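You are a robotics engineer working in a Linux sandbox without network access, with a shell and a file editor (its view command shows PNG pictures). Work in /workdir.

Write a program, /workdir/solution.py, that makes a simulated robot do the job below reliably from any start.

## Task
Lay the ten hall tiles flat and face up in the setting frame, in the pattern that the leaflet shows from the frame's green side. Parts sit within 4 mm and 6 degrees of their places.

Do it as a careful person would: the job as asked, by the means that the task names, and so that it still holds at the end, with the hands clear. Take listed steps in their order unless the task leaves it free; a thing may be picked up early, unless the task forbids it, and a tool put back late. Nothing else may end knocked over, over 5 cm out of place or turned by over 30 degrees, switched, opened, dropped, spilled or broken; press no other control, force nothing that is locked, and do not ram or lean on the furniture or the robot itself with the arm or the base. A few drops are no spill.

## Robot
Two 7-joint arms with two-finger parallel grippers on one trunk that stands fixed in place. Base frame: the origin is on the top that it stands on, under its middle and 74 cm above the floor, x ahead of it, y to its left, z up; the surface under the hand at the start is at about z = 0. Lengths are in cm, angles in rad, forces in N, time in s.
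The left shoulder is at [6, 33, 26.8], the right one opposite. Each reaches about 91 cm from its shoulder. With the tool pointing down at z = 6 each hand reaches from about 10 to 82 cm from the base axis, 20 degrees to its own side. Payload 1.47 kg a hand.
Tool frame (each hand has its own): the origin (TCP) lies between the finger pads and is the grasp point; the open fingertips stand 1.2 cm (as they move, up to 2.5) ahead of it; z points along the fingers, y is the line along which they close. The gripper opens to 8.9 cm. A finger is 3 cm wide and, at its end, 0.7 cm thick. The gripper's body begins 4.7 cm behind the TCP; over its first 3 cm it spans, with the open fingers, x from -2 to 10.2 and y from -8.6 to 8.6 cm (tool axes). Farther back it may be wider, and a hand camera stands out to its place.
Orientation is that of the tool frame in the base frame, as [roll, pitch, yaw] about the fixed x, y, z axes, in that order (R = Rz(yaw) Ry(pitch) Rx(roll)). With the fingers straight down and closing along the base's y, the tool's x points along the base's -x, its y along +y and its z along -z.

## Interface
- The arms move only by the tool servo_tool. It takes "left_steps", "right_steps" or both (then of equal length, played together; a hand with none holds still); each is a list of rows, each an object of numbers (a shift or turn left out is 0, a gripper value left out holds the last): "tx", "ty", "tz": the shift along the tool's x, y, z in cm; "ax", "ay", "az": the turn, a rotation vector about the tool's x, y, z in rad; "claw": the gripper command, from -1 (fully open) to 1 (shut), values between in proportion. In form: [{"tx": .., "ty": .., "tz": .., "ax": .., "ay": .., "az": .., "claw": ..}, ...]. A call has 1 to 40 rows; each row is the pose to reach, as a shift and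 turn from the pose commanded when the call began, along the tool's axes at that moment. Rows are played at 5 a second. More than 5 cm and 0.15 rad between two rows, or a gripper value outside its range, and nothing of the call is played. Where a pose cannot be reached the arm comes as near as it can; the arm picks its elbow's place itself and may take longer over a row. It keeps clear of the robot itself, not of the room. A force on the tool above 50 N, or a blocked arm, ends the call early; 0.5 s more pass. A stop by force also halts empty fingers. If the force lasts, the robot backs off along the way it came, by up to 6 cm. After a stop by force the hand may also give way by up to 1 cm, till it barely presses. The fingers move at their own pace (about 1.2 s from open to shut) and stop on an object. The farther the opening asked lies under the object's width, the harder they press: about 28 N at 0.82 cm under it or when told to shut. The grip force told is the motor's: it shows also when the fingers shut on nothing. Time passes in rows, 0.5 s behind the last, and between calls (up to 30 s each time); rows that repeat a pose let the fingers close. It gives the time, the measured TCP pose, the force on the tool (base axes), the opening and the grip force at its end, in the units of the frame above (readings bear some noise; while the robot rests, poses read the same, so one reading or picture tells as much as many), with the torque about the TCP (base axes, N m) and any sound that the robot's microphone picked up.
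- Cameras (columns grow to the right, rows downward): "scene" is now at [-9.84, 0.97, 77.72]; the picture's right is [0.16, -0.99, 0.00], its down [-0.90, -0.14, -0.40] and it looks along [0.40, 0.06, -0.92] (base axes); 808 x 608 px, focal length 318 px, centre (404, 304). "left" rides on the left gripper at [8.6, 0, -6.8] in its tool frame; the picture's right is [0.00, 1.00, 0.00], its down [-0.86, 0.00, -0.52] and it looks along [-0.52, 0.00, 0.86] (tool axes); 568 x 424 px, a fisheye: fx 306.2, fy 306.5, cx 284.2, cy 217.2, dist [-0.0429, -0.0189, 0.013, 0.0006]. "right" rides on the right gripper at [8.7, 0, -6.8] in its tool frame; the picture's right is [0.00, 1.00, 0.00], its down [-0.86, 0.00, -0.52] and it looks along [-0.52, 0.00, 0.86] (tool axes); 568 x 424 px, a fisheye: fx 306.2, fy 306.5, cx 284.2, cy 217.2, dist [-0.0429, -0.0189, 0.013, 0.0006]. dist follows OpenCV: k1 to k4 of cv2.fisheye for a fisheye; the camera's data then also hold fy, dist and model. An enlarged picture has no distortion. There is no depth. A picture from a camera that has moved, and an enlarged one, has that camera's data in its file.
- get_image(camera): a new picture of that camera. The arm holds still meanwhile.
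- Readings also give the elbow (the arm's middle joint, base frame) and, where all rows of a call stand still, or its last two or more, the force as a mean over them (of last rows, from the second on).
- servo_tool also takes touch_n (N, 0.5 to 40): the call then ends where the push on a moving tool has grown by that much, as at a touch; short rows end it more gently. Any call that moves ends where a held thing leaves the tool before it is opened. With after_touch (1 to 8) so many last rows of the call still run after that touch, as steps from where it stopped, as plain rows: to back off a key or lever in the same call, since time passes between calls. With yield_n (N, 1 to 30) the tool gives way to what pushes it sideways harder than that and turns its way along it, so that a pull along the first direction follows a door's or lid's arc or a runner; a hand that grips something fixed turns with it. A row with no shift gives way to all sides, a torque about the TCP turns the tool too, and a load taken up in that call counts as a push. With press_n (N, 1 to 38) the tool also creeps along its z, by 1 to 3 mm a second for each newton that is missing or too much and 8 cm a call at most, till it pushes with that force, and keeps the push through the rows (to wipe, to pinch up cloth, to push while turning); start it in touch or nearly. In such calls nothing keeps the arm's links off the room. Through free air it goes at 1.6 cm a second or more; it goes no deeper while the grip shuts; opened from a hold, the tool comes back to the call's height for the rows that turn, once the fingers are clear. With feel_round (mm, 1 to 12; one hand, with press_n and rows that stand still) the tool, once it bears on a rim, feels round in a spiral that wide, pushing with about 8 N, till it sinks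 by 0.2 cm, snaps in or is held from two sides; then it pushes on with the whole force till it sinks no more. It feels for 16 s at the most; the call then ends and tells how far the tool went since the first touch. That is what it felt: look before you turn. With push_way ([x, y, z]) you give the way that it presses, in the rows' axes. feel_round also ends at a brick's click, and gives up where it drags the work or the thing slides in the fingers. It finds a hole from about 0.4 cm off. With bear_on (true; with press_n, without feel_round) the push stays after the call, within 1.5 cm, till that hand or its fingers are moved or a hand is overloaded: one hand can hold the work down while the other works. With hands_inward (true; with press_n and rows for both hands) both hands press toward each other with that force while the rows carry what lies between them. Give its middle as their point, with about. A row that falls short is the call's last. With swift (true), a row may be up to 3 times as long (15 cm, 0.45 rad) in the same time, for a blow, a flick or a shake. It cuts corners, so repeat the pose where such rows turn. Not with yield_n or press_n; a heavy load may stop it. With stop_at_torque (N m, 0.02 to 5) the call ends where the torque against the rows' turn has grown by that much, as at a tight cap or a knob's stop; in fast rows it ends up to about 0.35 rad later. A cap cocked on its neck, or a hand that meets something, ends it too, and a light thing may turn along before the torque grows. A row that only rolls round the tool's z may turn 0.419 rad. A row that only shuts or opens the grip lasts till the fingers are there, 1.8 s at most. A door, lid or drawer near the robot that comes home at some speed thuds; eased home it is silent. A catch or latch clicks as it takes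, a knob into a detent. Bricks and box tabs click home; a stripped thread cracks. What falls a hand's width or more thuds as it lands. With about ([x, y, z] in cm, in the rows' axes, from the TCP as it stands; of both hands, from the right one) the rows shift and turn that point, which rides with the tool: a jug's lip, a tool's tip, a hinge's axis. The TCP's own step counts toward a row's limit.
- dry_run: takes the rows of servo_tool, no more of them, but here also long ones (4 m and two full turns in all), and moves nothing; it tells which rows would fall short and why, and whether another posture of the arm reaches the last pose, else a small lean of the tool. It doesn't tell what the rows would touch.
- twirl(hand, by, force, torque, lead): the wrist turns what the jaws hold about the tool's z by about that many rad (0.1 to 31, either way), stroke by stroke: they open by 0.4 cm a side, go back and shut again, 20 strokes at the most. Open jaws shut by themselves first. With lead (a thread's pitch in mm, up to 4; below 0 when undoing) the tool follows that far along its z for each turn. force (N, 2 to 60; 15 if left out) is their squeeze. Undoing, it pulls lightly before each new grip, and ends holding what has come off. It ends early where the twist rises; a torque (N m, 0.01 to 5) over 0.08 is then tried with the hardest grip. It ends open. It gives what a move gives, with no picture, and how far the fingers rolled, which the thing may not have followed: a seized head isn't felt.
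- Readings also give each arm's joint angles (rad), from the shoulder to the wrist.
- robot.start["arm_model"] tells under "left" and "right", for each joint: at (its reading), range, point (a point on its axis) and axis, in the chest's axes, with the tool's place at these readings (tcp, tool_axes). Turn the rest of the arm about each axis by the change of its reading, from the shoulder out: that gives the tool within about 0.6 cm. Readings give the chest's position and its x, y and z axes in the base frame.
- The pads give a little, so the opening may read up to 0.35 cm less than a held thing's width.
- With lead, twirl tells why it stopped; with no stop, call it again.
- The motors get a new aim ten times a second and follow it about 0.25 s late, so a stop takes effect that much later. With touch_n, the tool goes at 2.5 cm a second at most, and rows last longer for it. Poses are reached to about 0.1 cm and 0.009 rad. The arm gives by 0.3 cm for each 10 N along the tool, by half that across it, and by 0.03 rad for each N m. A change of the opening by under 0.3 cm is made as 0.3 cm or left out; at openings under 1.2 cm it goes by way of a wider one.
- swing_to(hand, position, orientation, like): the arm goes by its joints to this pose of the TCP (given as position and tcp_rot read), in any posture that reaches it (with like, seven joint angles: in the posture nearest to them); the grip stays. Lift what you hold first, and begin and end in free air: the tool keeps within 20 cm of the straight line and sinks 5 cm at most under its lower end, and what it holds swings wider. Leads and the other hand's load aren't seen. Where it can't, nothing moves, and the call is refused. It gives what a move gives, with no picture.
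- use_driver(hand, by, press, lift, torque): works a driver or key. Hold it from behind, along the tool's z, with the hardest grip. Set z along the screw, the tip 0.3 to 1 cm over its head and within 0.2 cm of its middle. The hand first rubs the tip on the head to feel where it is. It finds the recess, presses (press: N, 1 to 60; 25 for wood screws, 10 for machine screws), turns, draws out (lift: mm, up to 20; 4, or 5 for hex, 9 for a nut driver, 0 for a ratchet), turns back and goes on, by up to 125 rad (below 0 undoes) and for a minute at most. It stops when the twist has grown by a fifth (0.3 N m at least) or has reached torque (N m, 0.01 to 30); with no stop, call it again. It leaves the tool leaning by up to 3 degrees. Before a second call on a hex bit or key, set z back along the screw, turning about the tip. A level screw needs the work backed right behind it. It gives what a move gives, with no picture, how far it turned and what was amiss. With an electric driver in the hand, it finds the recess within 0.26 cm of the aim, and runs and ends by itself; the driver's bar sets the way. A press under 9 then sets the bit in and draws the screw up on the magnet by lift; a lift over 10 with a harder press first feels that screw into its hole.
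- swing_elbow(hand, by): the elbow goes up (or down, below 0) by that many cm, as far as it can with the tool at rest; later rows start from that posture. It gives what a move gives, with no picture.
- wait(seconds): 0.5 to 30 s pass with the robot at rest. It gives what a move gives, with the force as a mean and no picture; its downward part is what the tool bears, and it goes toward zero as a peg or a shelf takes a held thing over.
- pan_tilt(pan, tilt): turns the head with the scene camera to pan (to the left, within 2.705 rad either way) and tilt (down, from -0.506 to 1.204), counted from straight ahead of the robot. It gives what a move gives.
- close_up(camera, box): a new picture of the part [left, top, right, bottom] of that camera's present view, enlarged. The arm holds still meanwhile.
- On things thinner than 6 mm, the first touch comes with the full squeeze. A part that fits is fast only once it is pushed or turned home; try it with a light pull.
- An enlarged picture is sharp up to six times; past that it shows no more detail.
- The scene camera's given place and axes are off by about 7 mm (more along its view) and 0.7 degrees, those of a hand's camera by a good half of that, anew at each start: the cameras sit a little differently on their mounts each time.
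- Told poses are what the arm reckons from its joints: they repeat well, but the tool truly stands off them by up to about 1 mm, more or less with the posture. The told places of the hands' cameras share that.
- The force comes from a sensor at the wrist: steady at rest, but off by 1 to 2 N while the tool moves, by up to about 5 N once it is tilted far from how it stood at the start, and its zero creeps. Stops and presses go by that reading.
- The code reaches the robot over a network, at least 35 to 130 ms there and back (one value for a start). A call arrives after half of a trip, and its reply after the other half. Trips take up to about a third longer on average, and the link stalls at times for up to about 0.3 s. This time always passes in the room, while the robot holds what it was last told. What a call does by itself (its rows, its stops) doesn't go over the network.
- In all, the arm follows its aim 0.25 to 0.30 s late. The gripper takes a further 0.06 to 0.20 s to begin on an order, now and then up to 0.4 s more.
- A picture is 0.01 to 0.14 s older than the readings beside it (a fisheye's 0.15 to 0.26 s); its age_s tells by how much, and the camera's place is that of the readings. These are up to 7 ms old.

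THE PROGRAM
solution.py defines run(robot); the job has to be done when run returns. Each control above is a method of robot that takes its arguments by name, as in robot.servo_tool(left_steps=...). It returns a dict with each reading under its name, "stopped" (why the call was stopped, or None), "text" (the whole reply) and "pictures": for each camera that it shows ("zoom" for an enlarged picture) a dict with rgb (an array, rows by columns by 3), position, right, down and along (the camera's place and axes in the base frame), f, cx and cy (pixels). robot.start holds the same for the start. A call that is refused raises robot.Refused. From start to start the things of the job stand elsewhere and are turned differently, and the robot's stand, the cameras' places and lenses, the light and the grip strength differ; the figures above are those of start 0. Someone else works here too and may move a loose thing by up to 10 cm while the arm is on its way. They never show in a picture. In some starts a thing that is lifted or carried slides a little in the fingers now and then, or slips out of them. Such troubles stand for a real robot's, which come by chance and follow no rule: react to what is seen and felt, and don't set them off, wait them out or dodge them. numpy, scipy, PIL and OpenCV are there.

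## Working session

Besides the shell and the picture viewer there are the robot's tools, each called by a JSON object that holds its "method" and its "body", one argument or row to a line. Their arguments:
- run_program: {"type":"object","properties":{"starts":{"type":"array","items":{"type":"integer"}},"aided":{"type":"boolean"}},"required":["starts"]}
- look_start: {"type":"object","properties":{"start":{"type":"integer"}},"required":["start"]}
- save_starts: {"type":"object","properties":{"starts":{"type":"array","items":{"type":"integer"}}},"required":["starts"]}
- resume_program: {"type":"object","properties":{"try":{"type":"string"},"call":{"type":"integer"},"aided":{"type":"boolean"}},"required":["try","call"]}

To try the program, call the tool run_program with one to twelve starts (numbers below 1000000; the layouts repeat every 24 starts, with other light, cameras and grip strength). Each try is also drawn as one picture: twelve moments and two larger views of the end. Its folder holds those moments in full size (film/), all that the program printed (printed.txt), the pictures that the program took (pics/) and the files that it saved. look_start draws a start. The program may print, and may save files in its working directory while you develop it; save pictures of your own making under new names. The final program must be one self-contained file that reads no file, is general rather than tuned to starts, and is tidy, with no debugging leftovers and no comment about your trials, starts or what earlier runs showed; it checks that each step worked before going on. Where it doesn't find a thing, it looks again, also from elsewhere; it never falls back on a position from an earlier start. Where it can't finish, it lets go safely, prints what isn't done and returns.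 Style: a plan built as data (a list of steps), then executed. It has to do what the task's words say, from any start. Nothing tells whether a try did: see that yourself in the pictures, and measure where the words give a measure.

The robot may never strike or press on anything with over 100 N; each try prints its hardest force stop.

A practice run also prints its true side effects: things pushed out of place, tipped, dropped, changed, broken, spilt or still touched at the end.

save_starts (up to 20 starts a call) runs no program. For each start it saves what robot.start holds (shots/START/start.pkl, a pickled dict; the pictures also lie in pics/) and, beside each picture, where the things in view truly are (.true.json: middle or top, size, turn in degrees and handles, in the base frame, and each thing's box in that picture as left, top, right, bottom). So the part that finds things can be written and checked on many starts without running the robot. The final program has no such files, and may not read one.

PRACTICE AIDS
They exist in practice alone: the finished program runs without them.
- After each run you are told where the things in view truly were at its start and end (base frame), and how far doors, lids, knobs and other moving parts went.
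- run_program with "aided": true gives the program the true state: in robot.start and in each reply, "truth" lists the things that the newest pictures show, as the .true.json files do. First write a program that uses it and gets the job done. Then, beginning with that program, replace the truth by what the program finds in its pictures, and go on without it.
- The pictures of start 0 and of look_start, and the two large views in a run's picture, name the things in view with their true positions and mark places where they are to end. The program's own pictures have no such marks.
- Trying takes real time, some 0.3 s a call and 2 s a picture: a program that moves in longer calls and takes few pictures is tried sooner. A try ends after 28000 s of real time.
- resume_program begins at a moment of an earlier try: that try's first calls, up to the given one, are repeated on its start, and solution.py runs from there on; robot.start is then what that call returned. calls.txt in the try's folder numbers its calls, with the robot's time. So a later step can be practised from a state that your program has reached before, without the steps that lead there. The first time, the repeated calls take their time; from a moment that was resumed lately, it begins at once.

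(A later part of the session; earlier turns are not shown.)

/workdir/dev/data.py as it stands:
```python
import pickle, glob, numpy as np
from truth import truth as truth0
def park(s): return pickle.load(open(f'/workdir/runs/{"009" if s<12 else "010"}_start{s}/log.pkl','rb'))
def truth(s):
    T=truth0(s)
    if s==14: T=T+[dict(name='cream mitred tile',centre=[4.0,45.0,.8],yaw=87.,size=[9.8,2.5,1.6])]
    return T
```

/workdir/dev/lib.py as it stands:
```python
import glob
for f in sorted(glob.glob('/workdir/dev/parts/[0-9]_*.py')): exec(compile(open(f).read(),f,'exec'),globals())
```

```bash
                  for cost, tile, hold in self.pickings(tiles, pitch)
                  for seat, seat_cost in seats if same_hold(kind, hold, seat)]
        if direct:
            _, tile, hold, seat = min(direct, key=lambda option: option[0])
            return [Step("try_reach", (slot, seat)), Step("take", (tile, hold)), Step("set_in", (slot, seat)),
                    Step("check_laid", (slot, seat.arm))]
        for pitch in PITCHES if seats else ():
            for _, tile, hold in self.pickings(tiles, pitch):
                between = (tile.pose[:2, 3] + seated.pose[:2, 3]) / 2
                held = np.linalg.inv(grasp(kind, hold))
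                if (spot := self.put_spot(tile, hold.arm, held, between, [seat for seat, _ in seats])) is not None:
                    return [Step("take", (tile, hold)), Step("put_down", (hold.arm, spot))]
            if pitch == 0 and (way := self.press_way([drag for tile in tiles
                                                      for drag in itertools.islice(self.drags(tile), 10)])):
                return [Step("drag", way)]
        if self.refused:
            self.refused = []
            return [Step("survey")]
        raise Stuck(f"no {kind} tile can be brought to the {name_of(slot)}")


# ---------------------------------------------------------------------------- the steps
class Job:
    def __init__(self, robot):
        self.robot, self.readings, self.work = robot, dict(robot.start), Work()
        self.room = self.work.room
        self.arms = [Arm(robot, self.readings, name, self.room) for name in ("left", "right")]
        self.arms[0].other, self.arms[1].other = self.arms[::-1]
        self.work.bases = [arm.base for arm in self.arms]
        self.planner = Planner(self.work, self.arms)
        self.scene_mount, self.scene_tint = np.zeros(6), None

    def perform(self, step):
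        return getattr(self, step.action)(*step.arguments)

    def lay(self, slot):
        """Takes the next steps towards filling this slot and those before it; tells whether none are left."""
        order = list(SLOTS)
        due = [other for other in order[:order.index(slot) + 1] if other not in self.work.laid]
        steps = self.planner.mending_steps() or due and self.planner.laying_steps(due[0])
        for step in steps:
            self.perform(step)
        return not steps

    # ------------------------------------------------------------------------ moving
    def travel(self, arm, pose, then=(), opening=None):
        rows = arm.route(pose, then)
        if rows is None:
            self.planner.refused += [(arm, pose) for pose in (pose, *then)]
            raise Setback(f"the {arm.name} arm has no way there")
        if not arm.follow(rows, opening):
            raise Setback(f"the {arm.name} arm was stopped on its way")

    def park(self, arm):
        if not arm.is_parked:
            self.travel(arm, arm.poses_of(arm.parked)[0])

    def park_both(self):
        for arm in self.arms:
            self.park(arm)

    def call_up(self, arm):
        """Gets the other arm out of this one's way, and this one's camera ready."""
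        self.park(arm.other)
        if not arm.calibrated:
            self.calibrate(arm)

    def leave_start(self):
        """Both hands go up and back, out of the way of everything, and the head turns to the table."""
        for arm in self.arms:
            start = arm.posture
            raised_up = np.array([start[0], 32, 45, start[3], 0, 0])
            if not arm.follow(arm.sweep([start, raised_up, arm.parked])):
                self.park(arm)
        self.readings.update(self.robot.pan_tilt(pan=0.0, tilt=1.1))

    def get_clear(self):
        """After a setback: notes a tile that slipped, and lifts the fingers off the work."""
        for arm in self.arms:
            if arm.load is not None and arm.opening < arm.load.width - 0.4:
                self.work.missing.append((arm.load.kind, arm.tool[:2, 3]))
                arm.load = None
            elif arm.load is None and arm.aim[2, 3] < 7:
                arm.grip(min(arm.opening + 0.6, FULL_OPENING))
            height = 8.5 if arm.load is not None else 11.0
            if arm.aim[2, 3] < height - 0.5:
                arm.follow(arm.line(lifted(arm.aim, height - arm.aim[2, 3])))

    def give_up(self):
        """Sets down what is held, and takes the hands away as far as they will go."""
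        for arm in self.arms:
            if arm.load is not None:
                arm.feel(lifted(arm.aim, -corners_of(Tile(arm.load.kind, arm.aim @ arm.load.held))[:, 2].min()))
                self.let_go(arm)
        self.get_clear()
        for arm in self.arms:
            if (rows := arm.route(arm.poses_of(arm.parked)[0])) is not None:
                arm.follow(rows)

    # ------------------------------------------------------------------------ looking
    def scene(self, points=None):
        """The head camera's view, or a close-up of these points."""
        view = View(self.robot.get_image(camera="scene")["pictures"]["scene"], self.scene_tint, self.scene_mount)
        self.scene_tint = view.tint
        if points is None:
            return view
        pixels = np.clip(view.pixels(points), 0, np.array(view.seen.shape[::-1]) - 1)
        part = [int(value) for value in (*pixels.min(0), *pixels.max(0))]
        return View(self.robot.close_up(camera="scene", box=part)["pictures"]["zoom"], view.tint, self.scene_mount)

    def survey(self):
        """From the parked arms and the head: finds the leaflet, the table, the tub, the frame and the tiles."""
        room, work = self.room, self.work
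        for arm in self.arms:
            if arm.load is not None:
                self.put_aside(arm)
        self.park_both()
        work.views = views = [self.scene(), *(arm.look() for arm in self.arms)]
        leaflet = next((spot for spot in map(find_leaflet, views) if spot is not None), None)
        if leaflet is None:
            raise Setback("the leaflet is not in sight")
        for view in views:
            view.hide(leaflet_corners(leaflet))
        room.leaflet, room.table = leaflet, find_table(views, leaflet)
        room.tub = next((spot for spot in (find_tub(view, room.table) for view in views) if spot is not None), None)
        frame, score = max(map(find_frame, views), key=lambda pair: pair[1])
        if score < 0.55:
            raise Setback("the frame is not in sight")
        room.frame, work.frame_lost, work.tiles = frame, False, []
        for view in views:
            work.note(view, fresh=False)

    def read_leaflet(self):
        around = spread(self.room.leaflet, on_sheet(box(9, 6.5, *PANEL_MIDDLE)))[0]
        self.work.pattern = read_pattern(self.scene(around), self.room.leaflet)
        if self.work.pattern is None:
            self.survey()
            raise Setback("the leaflet's pattern is unclear")

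    def look_from(self, arm, point, roll, height, opening):
        """A view of a ground point from as nearly above it as the hand can get at this roll; or None."""
        out = point - arm.base
        wanted = out - 2.5 * heading(np.arctan2(out[1], out[0]) + roll)
        spots = wanted + lattice(*[np.arange(-12.0, 13, 3)] * 2)
        spots = spots[np.argsort(np.linalg.norm(spots - wanted, axis=1))]
        poses = arm.poses_of([(np.arctan2(y, x), np.hypot(x, y), height, roll, 0, 0) for x, y in spots])
        room, own = arm.margins(poses)
        for pose in poses[(room > 4) & (own > 1.5)][:3]:
            if (rows := arm.route(pose)) is not None and arm.follow(rows, opening):
                return arm.look()
        return None

    def nearest_arm(self, point):
        return min(self.arms, key=lambda arm: max(0, abs(np.linalg.norm(point - arm.base) - 42) - 15)
                   + 0.01 * np.linalg.norm(point - arm.base) + Planner.swap_cost(arm) / 8)

    def look_round(self, point):
        """Views of a ground point from three sides."""
        arm = self.nearest_arm(point)
        self.call_up(arm)
        rolls = np.copysign(2.0, arm.posture[3]) * np.array([1, 0, -1])
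        views = [view for roll in rolls if (view := self.look_from(arm, point, roll, 13, FULL_OPENING)) is not None]
        if len(views) < 2:
            raise Setback(f"the {arm.name} hand cannot get a look at the place")
        for view in views:
            view.hide(leaflet_corners(self.room.leaflet))
        return views

    def calibrate(self, arm):
        """Finds how the hand's camera sits, from views of the frame with the hand turned all round."""
        self.park(arm.other)
        shots = ((-5, 0, 15), (5, -2.3, 11), (-5, -0.8, 11), (5, 0.8, 13), (-5, 2.3, 11))
        views = [self.look_from(arm, self.work.on_frame((x, 0, 0))[:2, 3], roll, z, 3.0) for x, roll, z in shots]
        views = [view for view in views if view is not None]
        if len(views) >= 3:
            mount, frame, share = fit_mount(views, self.room.frame, (2, 2, 0.1))
            if share > 0.55:
                arm.mount, arm.calibrated, self.room.frame = mount, True, frame
                return
        self.survey()
        raise Setback(f"the {arm.name} hand's views of the frame disagree")

    def align_cameras(self):
        """Calibrates the hand nearest to the frame, then the head camera by the frame as that hand saw it."""
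        self.calibrate(self.nearest_arm(self.room.frame[:2]))
        self.park_both()
        mount, _, share = fit_mount([self.scene()], self.room.frame, (0.05, 0.05, 0.003))
        if share > 0.5 and np.all(np.abs(mount) < 4 * MOUNT_LEEWAY):
            self.scene_mount = mount
        self.survey()

    def hunt(self, kind):
        """Looks for a tile: again from the parked arms, then round each arm's base, then on the frame."""
        work = self.work
        self.survey()
        for arm, bearing in itertools.product(self.arms, (0.4, -1.1, 1.2, -0.4)):
            if not any(tile.kind == kind for tile in work.tiles):
                self.park(arm.other)
                view = self.look_from(arm, arm.base + 28 * heading(bearing * arm.side), 0, 28, FULL_OPENING)
                if view is not None:
                    work.note(view)
        for middle in BAYS.values():
            if not any(tile.kind == kind for tile in work.tiles + work.strays):
                self.find_near(kind, work.on_frame((middle, 0, 0))[:2, 3])
        if not any(tile.kind == kind for tile in work.tiles + work.strays):
            raise Stuck(f"no {kind} tile is to be found")

    def find_near(self, kind, point):
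        """Looks for a tile that may lie in any way near a point, and notes how it lies."""
        work = self.work
        for _ in range(2):
            views = self.look_round(point)
            if np.linalg.norm(point - self.room.frame[:2]) < 12:
                work.follow_frame(*views)
            tile = find_stray(views, kind, work.laid_tiles() + work.tiles + work.strays, point)
            if tile is None:
                return
            point, before = tile.pose[:2, 3], point
            if np.linalg.norm(point - before) < 4.5:
                break
        if abs(tile.pose[2, 3] - THICK) < 0.35 and tile.pose[2, 2] > 0.98:
            work.tiles.append(Tile(kind, pose_at(spot_of(tile.pose), THICK), tile.score, 0.2))
        else:
            work.strays.append(tile)
            work.in_doubt |= bool(work.laid) and not work.open_table(point)

    def find_lost(self, kind, point):
        self.work.missing.pop()
        self.find_near(kind, point)

    def inspect(self):
        """Looks the laid tiles over; one that is not in its place no longer counts as laid."""
        work, amiss = self.work, {}
        for bay, middle in BAYS.items():
            slots = [slot for slot in work.laid if slot[0] == bay]
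            if slots:
                views = self.look_round(work.on_frame((middle, 0, 0))[:2, 3])
                work.follow_frame(*views)
            for slot in slots:
                tile = refit_laid(views, Tile(work.pattern[slot], work.on_frame(work.laid[slot])), work.laid_tiles(slot))
                off, turn = work.off_slot(tile, slot)
                print(slot, "insp", round(tile.score, 2), off.round(2), round(turn, 3), (work.laid[slot] - SLOTS[slot])[:2].round(2))  # DEV
                if tile.score < 0.3 or np.linalg.norm(off) > 0.5 or abs(turn) > 0.1:
                    amiss[slot] = tile
        for slot, tile in amiss.items():
            print(f"The tile of the {name_of(slot)} is not in its place.")
            del work.laid[slot]
            work.lose(tile)
        work.in_doubt = bool(amiss)

    # ------------------------------------------------------------------------ handling tiles
    def try_reach(self, slot, seat):
        self.call_up(seat.arm)
        tool = self.work.on_frame(SLOTS[slot]) @ grasp(self.work.pattern[slot], seat)
        if seat.arm.route(lifted(tool, CARRY_Z - LAID_Z), [tool]) is None:
            self.planner.refused.append((seat.arm, tool))
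            raise Setback(f"the {seat.arm.name} arm does not reach the {name_of(slot)} that way")

    def close_on(self, tile, hold, play):
        """Brings the fingers down beside a tile and shuts them on it."""
        arm, width = hold.arm, width_in(tile.kind, hold)
        tool = tile.pose @ grasp(tile.kind, hold)
        arm.move(tool @ shift(z=-1.8), width + 2 * play)
        if not arm.feel(tool, step=0.25) and arm.tool[2, 3] > tool[2, 3] + hold.depth - 0.3:
            self.work.lose(tile)
            raise Setback(f"the fingers met something beside the {tile.kind} tile")
        arm.grip(width - 1.0)
        if abs(arm.opening - width) > 0.3:
            self.work.lose(tile)
            raise Setback(f"the grip on the {tile.kind} tile failed")
        self.work.forget(tile)
        return Load(tile, np.linalg.inv(arm.tool) @ shift(*(arm.tool - tool)[:2, 3]) @ tile.pose, width)

    def lift(self, arm, load):
        arm.load = load
        bottom = corners_of(Tile(load.kind, arm.aim @ load.held))[:, 2].min()
        arm.move(lifted(arm.aim, LIFT - bottom))
        self.check_load(arm)

    def take(self, tile, hold):
        arm, kind = hold.arm, tile.kind
        self.call_up(arm)
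        tool = tile.pose @ grasp(kind, hold)
        self.travel(arm, lifted(tool, LIFT), [tool], WIDTH[kind] + 2.4)
        seen = self.work.sight(arm.look(), tile)
        turned = wrap(spot_of(seen.pose)[2] - spot_of(tile.pose)[2])
        if OUTLINE[kind] is SQUARE:
            quarters = round(turned / (np.pi / 2)) * np.pi / 2
            seen.pose, turned = seen.pose @ shift(turn=(0, 0, -quarters)), turned - quarters
        play = self.planner.finger_play(seen, hold)
        if abs(turned) > 0.3 or not play or not arm.suits([seen.pose @ grasp(kind, hold)])[0]:
            raise Setback(f"the {kind} tile lies otherwise than it seemed")
        load = self.close_on(seen, hold, play)
        if not load.learn(arm.look(), arm.tool):
            self.work.lose(seen)
            raise Setback(f"the {kind} tile does not sit in the fingers as it should")
        self.lift(arm, load)

    def take_stray(self, tile, hold):
        arm, play = hold.arm, self.planner.finger_play(tile, hold)
        self.call_up(arm)
        tool = tile.pose @ grasp(tile.kind, hold)
        self.travel(arm, tool @ shift(z=-LIFT), [tool], width_in(tile.kind, hold) + 2 * play)
        self.lift(arm, self.close_on(tile, hold, play))

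    @staticmethod
    def check_load(arm):
        if arm.opening < arm.load.width - 0.4:
            raise Setback(f"the {arm.load.kind} tile slipped out of the fingers")

    @staticmethod
    def let_go(arm):
        arm.grip(arm.load.width + 0.7)
        arm.load = None

    def put_down(self, arm, spot):
        """Sets the held tile down on the table."""
        load = arm.load
        tool = release_pose(load, spot) @ np.linalg.inv(load.held)
        self.travel(arm, lifted(tool, LIFT), [tool])
        arm.move(lifted(tool, 2.6))
        arm.feel(lifted(tool, -0.2), step=0.25)
        self.check_load(arm)
        if arm.tool[2, 3] > tool[2, 3] + 1.1:
            self.planner.refused.append((arm, tool))
            raise Setback(f"something lies where the {load.kind} tile was to be put")
        self.let_go(arm)
        self.work.tiles.append(Tile(load.kind, pose_at(spot, THICK), 0.8, 0.3))
        arm.move(arm.aim @ shift(z=-2.5), step=0.7)
        arm.move(lifted(arm.aim, 3.0))

    def put_aside(self, arm):
        load = arm.load
        spot = self.planner.put_spot(load, arm, load.held, load.origin)
        if spot is None:
            raise Stuck(f"there is no place to put the {load.kind} tile down")
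        self.put_down(arm, spot)

    def press_along(self, arm, tile, press, path):
        """From above a tile: puts the shut fingertips on it and draws it along; tells how far they went."""
        arm.move(lifted(press, 1.8), 0.0)
        arm.grip(0.0)
        if arm.feel(lifted(press, -0.6), step=0.2) or arm.tool[2, 3] > press[2, 3] + 1.2:
            self.work.lose(tile)
            raise Setback(f"the fingertips did not find the {tile.kind} tile's face")
        self.work.forget(tile)
        start = arm.tool[:2, 3]
        arm.rub(path)
        went = arm.tool[:2, 3] - start
        arm.follow(arm.line(lifted(arm.aim, 4.0)))
        return went

    def hover_over(self, arm, press, path, opening):
        self.call_up(arm)
        self.travel(arm, lifted(press, 4.5), [press, shift(*path[-1]) @ press], opening)

    def drag(self, arm, tile, press, path):
        self.hover_over(arm, press, path, 4.0)
        view = arm.look()
        if view.sample(view.seen, corners_of(tile)).mean() > 0.7 or is_gone(view, tile):
            seen = self.work.sight(view, tile)
            press, tile = shift(*(seen.pose - tile.pose)[:2, 3]) @ press, seen
        went = self.press_along(arm, tile, press, path)
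        self.work.tiles.append(Tile(tile.kind, shift(*went) @ tile.pose, tile.score, 0.3))

    def shove(self, arm, tile, press, path):
        self.hover_over(arm, press, path, 0.0)
        self.work.lose(Tile(tile.kind, shift(*self.press_along(arm, tile, press, path)) @ tile.pose))

    def settle(self, slot, arm, tile, press, path):
        self.hover_over(arm, press, path, 0.0)
        self.press_along(arm, tile, press, path)
        self.work.laid[slot] = SLOTS[slot] + (*0.15 * self.work.packing_way(slot), 0)

    def seat_tool(self, arm, slot, turn, offset, bottom):
        """The tool's pose over a slot: the tile's underside at `bottom`, or as near as the fingertips allow."""
        pose = self.work.on_frame(SLOTS[slot] + (*offset, turn), bottom + THICK)
        tool = pose @ np.linalg.inv(arm.load.held)
        tips = fingertips(tool, arm.load.width, 1.3)
        beside = any(gap(shadow(tip), footprint(tile))[0] < 0.1 for tip in tips for tile in self.work.laid_tiles())
        return lifted(tool, max(0.0, (LAID_Z if beside else RAIL_Z) + 0.13 - np.vstack(tips)[:, 2].min()))

    def enter(self, arm, slot, turn, offset):
        """Lowers the held tile between the laid ones, to just over the rails; tells whether it got there."""
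        for _ in range(3):
            hover = self.seat_tool(arm, slot, turn, offset, LIFT)
            if np.abs(hover - arm.aim)[:2].max() > 0.3:
                self.travel(arm, hover, [lifted(hover, BED_Z - LIFT)])
            view = arm.look()
            self.check_load(arm)
            arm.load.track(view, arm.tool)
            view.hide(corners_of(Tile(arm.load.kind, arm.tool @ arm.load.held)))
            if self.work.follow_frame(view) < 0.7:
                break
        else:
            raise Setback("the frame does not keep still")
        arm.move(self.seat_tool(arm, slot, turn, offset, LAID_Z + 1.0))
        tool = self.seat_tool(arm, slot, turn, offset, RAIL_Z + 0.25)
        if arm.feel(tool, 3.0, 0.15) or arm.tool[2, 3] < tool[2, 3] + 0.3:
            return True
        self.check_load(arm)
        arm.move(lifted(arm.aim, hover[2, 3] - arm.aim[2, 3]))
        return False

    def set_in(self, slot, seat):
        """Lowers the held tile in with room all round, eases it against its neighbours and lets go."""
        arm, work = seat.arm, self.work
        turn = round(wrap(spot_of(np.linalg.inv(grasp(arm.load.kind, seat) @ arm.load.held))[2]) / (np.pi / 2)) * np.pi / 2
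        entry, inside, rest = work.seating(slot)
        if not any(self.enter(arm, slot, turn, entry + aside * heading(SLOTS[slot][2])) for aside in (0, 0, 0.3, -0.3)):
            work.in_doubt = True
            raise Setback(f"the tile does not go into the {name_of(slot)}")
        for offset, bottom in ((inside, RAIL_Z + 0.25), (inside, BED_Z + 0.08), (rest, BED_Z + 0.08)):
            goal = self.seat_tool(arm, slot, turn, offset, bottom)
            if np.abs(goal - arm.aim).max() > 0.1:
                arm.feel(goal, 3.0, 0.12)
                self.check_load(arm)
        for _ in range(3):
            error = (goal - arm.tool)[:3, 3] * (1, 1, 0)
            if np.abs(error).max() < 0.06 or not arm.feel(shift(*np.clip(0.7 * error, -0.1, 0.1)) @ arm.aim, 3.0):
                break
        self.check_load(arm)
        work.laid[slot] = work.in_frame(arm.tool @ arm.load.held) - (0, 0, turn)
        self.planner.settled[slot] = 0
        self.let_go(arm)
        arm.follow(arm.line(lifted(arm.aim, 2.0)))

    def check_laid(self, slot, arm):
        """Pats the tile with the shut fingertips: it lies flat if they meet it at the right height."""
        work = self.work
        tile = Tile(work.pattern[slot], work.on_frame(work.laid[slot]))
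        touch = shift(*tile.pose[:3, 3] - lowest_tip(arm.aim)) @ arm.aim
        arm.follow([lifted(touch, 2.0)] * 2, 0.0)
        arm.grip(0.0)
        touched = not arm.feel(lifted(touch, -0.4), step=0.15)
        height = lowest_tip(arm.tool)[2] + 0.03 * arm.force[2]
        print(slot, "pat", touched, round(height - LAID_Z, 2))  # DEV
        if not touched or abs(height - LAID_Z) > 0.3:
            del work.laid[slot]
            work.lose(tile)
            raise Setback(f"the tile does not lie flat in the {name_of(slot)}")
        arm.move(lifted(touch, 2.6))


# ---------------------------------------------------------------------------- the plan
TRIES = 30
PLAN = [Step("leave_start"), Step("survey"), Step("read_leaflet"), Step("align_cameras"),
        *(Step("lay", (slot,)) for slot in SLOTS),
        Step("inspect"), Step("lay", (list(SLOTS)[-1],)), Step("park_both")]


def carry_out(job, step):
    """Repeats a step of the plan until it is done."""
    for _ in range(TRIES):
        try:
            if job.perform(step) is not False:
                return
        except (Setback, job.robot.Refused) as setback:
            print("Trying again:", setback)
            job.get_clear()
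    raise Stuck(f"the step '{step.action}' keeps failing")


def run(robot):
    job = Job(robot)
    try:
        for step in PLAN:
            carry_out(job, step)
        print("All ten tiles are laid.")
    except Stuck as reason:
        print(f"Stopped: {reason}.")
        job.give_up()
        print("Not laid:", ", ".join(name_of(slot) for slot in SLOTS if slot not in job.work.laid) or "none")
E
python3 - <<'E'
p='/workdir/dev/parts/3_motion.py'; s=open(p).read()
s=s.replace('''    @property
    def posture(self):''','''    @property
    def is_parked(self):
        return np.linalg.norm((self.aim - self.poses_of(self.parked)[0])[:3, 3]) < 1

    @property
    def posture(self):''')
open(p,'w').write(s)
p='/workdir/dev/harness.py'; s=open(p).read()
s=s.replace("frame=j.frame, laid=dict(j.laid), leaflet=j.room.leaflet,","frame=j.room.frame, laid=dict(j.work.laid), leaflet=j.room.leaflet, tiles=[(t.kind, t.pose, t.score) for t in j.work.tiles],")
s=s.replace("held=a and a.held, load=","held=a and a.load and a.load.held, load=")
s=s.replace("frame=j.frame, laid=j.laid, pattern=j.pattern","frame=j.room.frame, laid=j.work.laid, pattern=j.work.pattern").replace("len(j.laid)","len(j.work.laid)")
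s=s.replace("'leave_start survey read_leaflet hunt calibrate try_reach take put_down drag set_in check_laid recover park inspect find_fallen mend nudge lift_out flip topple'","'leave_start survey read_leaflet hunt calibrate try_reach take take_stray put_down drag set_in check_laid get_clear park inspect find_near shove settle give_up'")
s=s.replace("if isinstance(x, Tile): return '%s(%.0f,%.0f)' % (x.kind, *x.pose[:2, 3])","if isinstance(x, Tile): return '%s(%.1f,%.1f,%.1f t%.0f e%d s%.2f)' % (x.kind, *x.pose[:3, 3], np.degrees(np.arccos(min(1, x.pose[2, 2]))), x.edge_up, x.score)")
s=s.replace("def run(robot):\n    spy","""def _note(name):
    f = getattr(Load, name)
    def g(self, view, tool):
        before = self.held; r = f(self, view, tool)
        LOG.append(dict(t='load', n=JOB[0].robot.n, ctx=tuple(CTX), what=name, before=before, held=self.held, tool=tool, kind=self.kind, ok=r)); return r
    setattr(Load, name, g)
_note('learn'); _note('track')
def run(robot):
    spy""")
open(p,'w').write(s)
p='/workdir/dev/show.py'; s=open(p).read()
s=s.replace("'recover'","'get_clear'")
s=s.replace("and not l['text'].startswith('Trying')","and not l['text'].startswith('Trying') and (moves or ' pat ' not in l['text'] and ' insp ' not in l['text'])")
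s=s.replace("(r['stopped'] or '')[:110]","(r['stopped'] or '').split('):')[-1][:32]")
open(p,'w').write(s)
E
./build.sh; cat t6.py | head -40
```

```text
1881 ../solution.py
from lib import *
from data import *
import time,sys
np.set_printoptions(precision=2,suppress=True,linewidth=160)
for s in range(24):
    t0=time.time()
    V=[View(l['pic']) for l in park(s)]; T=truth(s); d={t['name']:t for t in T}
    err=lambda sp,t:np.r_[sp[:2]-t['centre'][:2],np.degrees(wrap(sp[2]-np.radians(t['yaw'])))].round(1)
    lf=find_leaflet(V[0]); 
    for v in V: v.hide(leaflet_corners(lf))
    tb=find_table(V,lf); tub=[t for t in (find_tub(v,tb) for v in V) if t is not None]
    fr=max([find_frame(v) for v in V],key=lambda p:p[1])[0]
    tl=[t for t in T if 'mitred' in t['name'] or 'flower' in t['name']]
    best=[0]*10; false=[]; flips=0;E=[]
    for i,v in enumerate(V):
        for t in find_tiles(v,lambda P:within(tb,P,-2)&(np.linalg.norm(P-(tub[0] if tub else (999,0)),axis=-1)>11)):
            sp=spot_of(t.pose); m=[j for j,u in enumerate(tl) if u['name'].startswith(t.kind) and np.hypot(*(sp[:2]-u['centre'][:2]))<3.5]
            if m:
                best[m[0]]=max(best[m[0]],t.score); e=err(sp,tl[m[0]])
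                if t.score>.6 and 'mitred' in tl[m[0]]['name']: flips+=abs(e[2])>90
            else: false.append('%d%s(%.0f,%.0f)%.2f'%(i,t.kind[:3],*sp[:2],t.score))
    print(s,'tb %.0f'%np.degrees(np.arctan2(*tb[0][0][::-1])),[round(o) for n,o in tb],'low',['%s%s%.2f'%(u['name'][:3],u['centre'][:2],b) for u,b in zip(tl,best) if b<.65],'flips',flips,'false',*false,'%.1fs'%(time.time()-t0))
```

```bash
cd /workdir/dev; wc -l parts/* harness.py; grep -c "^def \|^class " ../solution.py; grep "^def \|^class " ../solution.py | sort | uniq -d; python3 t6.py 2>&1 | cut -c1-150 | head -8
```

```text
  192 parts/1_base.py
  519 parts/2_vision.py
  257 parts/3_motion.py
  846 parts/4_job.py
   67 harness.py
 1881 total
83
def run(robot):
0 tb -1 [77, 72, 70] low [] flips 0 false 1bla(2,1)0.58 2bla(1,-0)0.56 5.5s
1 tb -0 [80, 94, 45] low [] flips 0 false 0red(7,1)0.52 1bla(1,-1)0.57 2bla(2,1)0.57 4.4s
2 tb 0 [76, 59, 82] low [] flips 0 false 0bla(16,-82)0.52 1bla(2,-0)0.53 2bla(1,-1)0.57 6.0s
3 tb -0 [77, 39, 101] low ['bla[8.2, -52.6]0.62', 'cre[51.4, 7.4]0.59'] flips 0 false 0bla(3,3)0.51 2bla(-6,-76)0.51 4.3s
4 tb 1 [77, 69, 71] low [] flips 0 false 0bla(78,-57)0.51 1bla(2,1)0.57 2bla(2,-0)0.52 3.4s
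5 tb -0 [77, 90, 50] low [] flips 0 false 0bla(3,-4)0.52 1bla(2,-0)0.55 1bla(-6,76)0.52 3.5s
6 tb 1 [73, 59, 82] low [] flips 0 false 1bla(3,-2)0.53 2bla(2,0)0.54 5.3s
7 tb -0 [75, 69, 72] low [] flips 0 false 2bla(1,0)0.56 3.3s
```

```bash
cd /workdir; ls; ls dev dev/parts; wc -l dev/parts/*; cat dev/build.sh; cat dev/harness.py
```

```text
dev
pics
runs
shots
solution.py
start0
dev:
base.py
build.sh
data.py
errs.py
geo.py
grid0.png
grid1.png
grid2.png
grid3.png
harness.py
held12.pkl
layouts.py
lib.py
motion0.py
parts
parts_v1
pics.py
show.py
survey.py
t1.py
t10.py
t11.py
t12.py
t13.py
t14.py
t15.py
t16.py
t17.py
t18.py
t2.py
t3.py
t4.py
t5.py
t6.py
t7.py
t8.py
t9.py
truth.py
util.py
v.png
v2.png

dev/parts:
1_base.py
2_vision.py
3_motion.py
4_job.py
  192 dev/parts/1_base.py
  519 dev/parts/2_vision.py
  257 dev/parts/3_motion.py
  846 dev/parts/4_job.py
 1814 total
#!/bin/sh
cd /workdir/dev; cat parts/[0-9]_*.py > ../solution.py
[ "$1" = final ] || cat harness.py >> ../solution.py
python3 -m py_compile ../solution.py && wc -l ../solution.py; rm -rf ../__pycache__


# ============================================================ DEV HARNESS (not part of the final file)
import pickle, traceback, time
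_run = run
LOG = []
class _Spy:
    def __init__(s, robot): s._r = robot; s.start = robot.start; s.Refused = robot.Refused; s.last = dict(robot.start); s.n = 0; s.dry = 0; s.truth = robot.start.get('truth')
    def __getattr__(s, name):
        f = getattr(s._r, name)
        def call(**k):
            r = f(**k); s.n += 1
            if name == 'dry_run':
                s.dry += 1
                if not r['text'].startswith('every row'): LOG.append(dict(t='dry', n=s.n, text=r['text'][:400], ctx=tuple(CTX)))
            elif r.get('pictures'):
                for c, p in r['pictures'].items():
                    q = dict(p); q['rgb'] = cv2.imencode('.png', p['rgb'])[1]
                    j = JOB[0]; a = {x.name: x for x in j.arms}.get(c)
                    LOG.append(dict(t='pic', n=s.n, cam=c, pic=q, ctx=tuple(CTX), truth=r.get('truth'), frame=j.room.frame, laid=dict(j.work.laid), leaflet=j.room.leaflet, tiles=[(t.kind, t.pose, t.score) for t in j.work.tiles],
                                    tool=a and a.tool, opening=a and a.opening, mount=a.mount if a else j.scene_mount, tint=a.tint if a else j.scene_tint,
                                    held=a and a.load and a.load.held, load=a and a.load and a.load.kind))
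            else:
                s.last.update(r)
                LOG.append(dict(t='move', n=s.n, ctx=tuple(CTX), touch=k.get('touch_n'), rows=len(k.get('left_steps') or k.get('right_steps') or []), arm='left' if 'left_steps' in k else 'right',
                                call=name, r={a: b for a, b in r.items() if a not in ('pictures', 'text', 'arm_model', 'truth')}, text=r['text'].split('clock')[0][:300]))
            return r
        return call
CTX = []; JOB = []
def _short(x):
    if isinstance(x, Arm): return x.name[0]
    if isinstance(x, Hold): return '%s/%d/%.1f' % (x.arm.name[0], round(np.degrees(x.turn)), x.pitch)
    if isinstance(x, Tile): return '%s(%.1f,%.1f,%.1f t%.0f e%d s%.2f)' % (x.kind, *x.pose[:3, 3], np.degrees(np.arccos(min(1, x.pose[2, 2]))), x.edge_up, x.score)
    if isinstance(x, np.ndarray): return str(x.round(1).tolist()) if x.size < 4 else 'T'
    if isinstance(x, tuple): return '-'.join(map(str, x))
    return type(x).__name__ if not isinstance(x, (str, int, float)) else str(x)
def _trace(cls, name):
    f = getattr(cls, name)
    def g(self, *a, **k):
        if cls is Job and not JOB: JOB.append(self)
        CTX.append(name + ' ' + ' '.join(map(_short, a)))
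        LOG.append(dict(t='step', n=self.robot.n, ctx=tuple(CTX)))
        try: return f(self, *a, **k)
        except (Setback, Stuck) as e:
            if not hasattr(e, 'seen'): e.seen = 1; LOG.append(dict(t='err', n=self.robot.n, ctx=tuple(CTX), text=str(e)))
            raise
        finally: CTX.pop()
    setattr(cls, name, g)
for _n in vars(Job).copy():
    if _n in 'leave_start survey read_leaflet hunt calibrate try_reach take take_stray put_down drag set_in check_laid get_clear park inspect find_near shove settle give_up'.split(): _trace(Job, _n)
_print = print
def print(*a): LOG.append(dict(t='say', n=JOB[0].robot.n, ctx=tuple(CTX), text=' '.join(map(str, a))))
def _note(name):
    f = getattr(Load, name)
    def g(self, view, tool):
        before = self.held; r = f(self, view, tool)
        LOG.append(dict(t='load', n=JOB[0].robot.n, ctx=tuple(CTX), what=name, before=before, held=self.held, tool=tool, kind=self.kind, ok=r)); return r
    setattr(Load, name, g)
_note('learn'); _note('track')
def run(robot):
    spy = _Spy(robot); t0 = time.process_time()
    try: _run(spy)
    except Exception: _print(traceback.format_exc()[-900:])
    j = JOB[0]
    LOG.append(dict(t='end', n=spy.n, ctx=(), frame=j.room.frame, laid=j.work.laid, pattern=j.work.pattern))
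    pickle.dump(LOG, open('log.pkl', 'wb'))
    _print('laid', len(j.work.laid), 'dry', spy.dry, 'cpu %.0f' % (time.process_time() - t0), 'setbacks', sum(l['t'] == 'err' for l in LOG), [l['text'] for l in LOG if l['t'] == 'say' and l['text'].startswith(('Stopped', 'Not'))])
```

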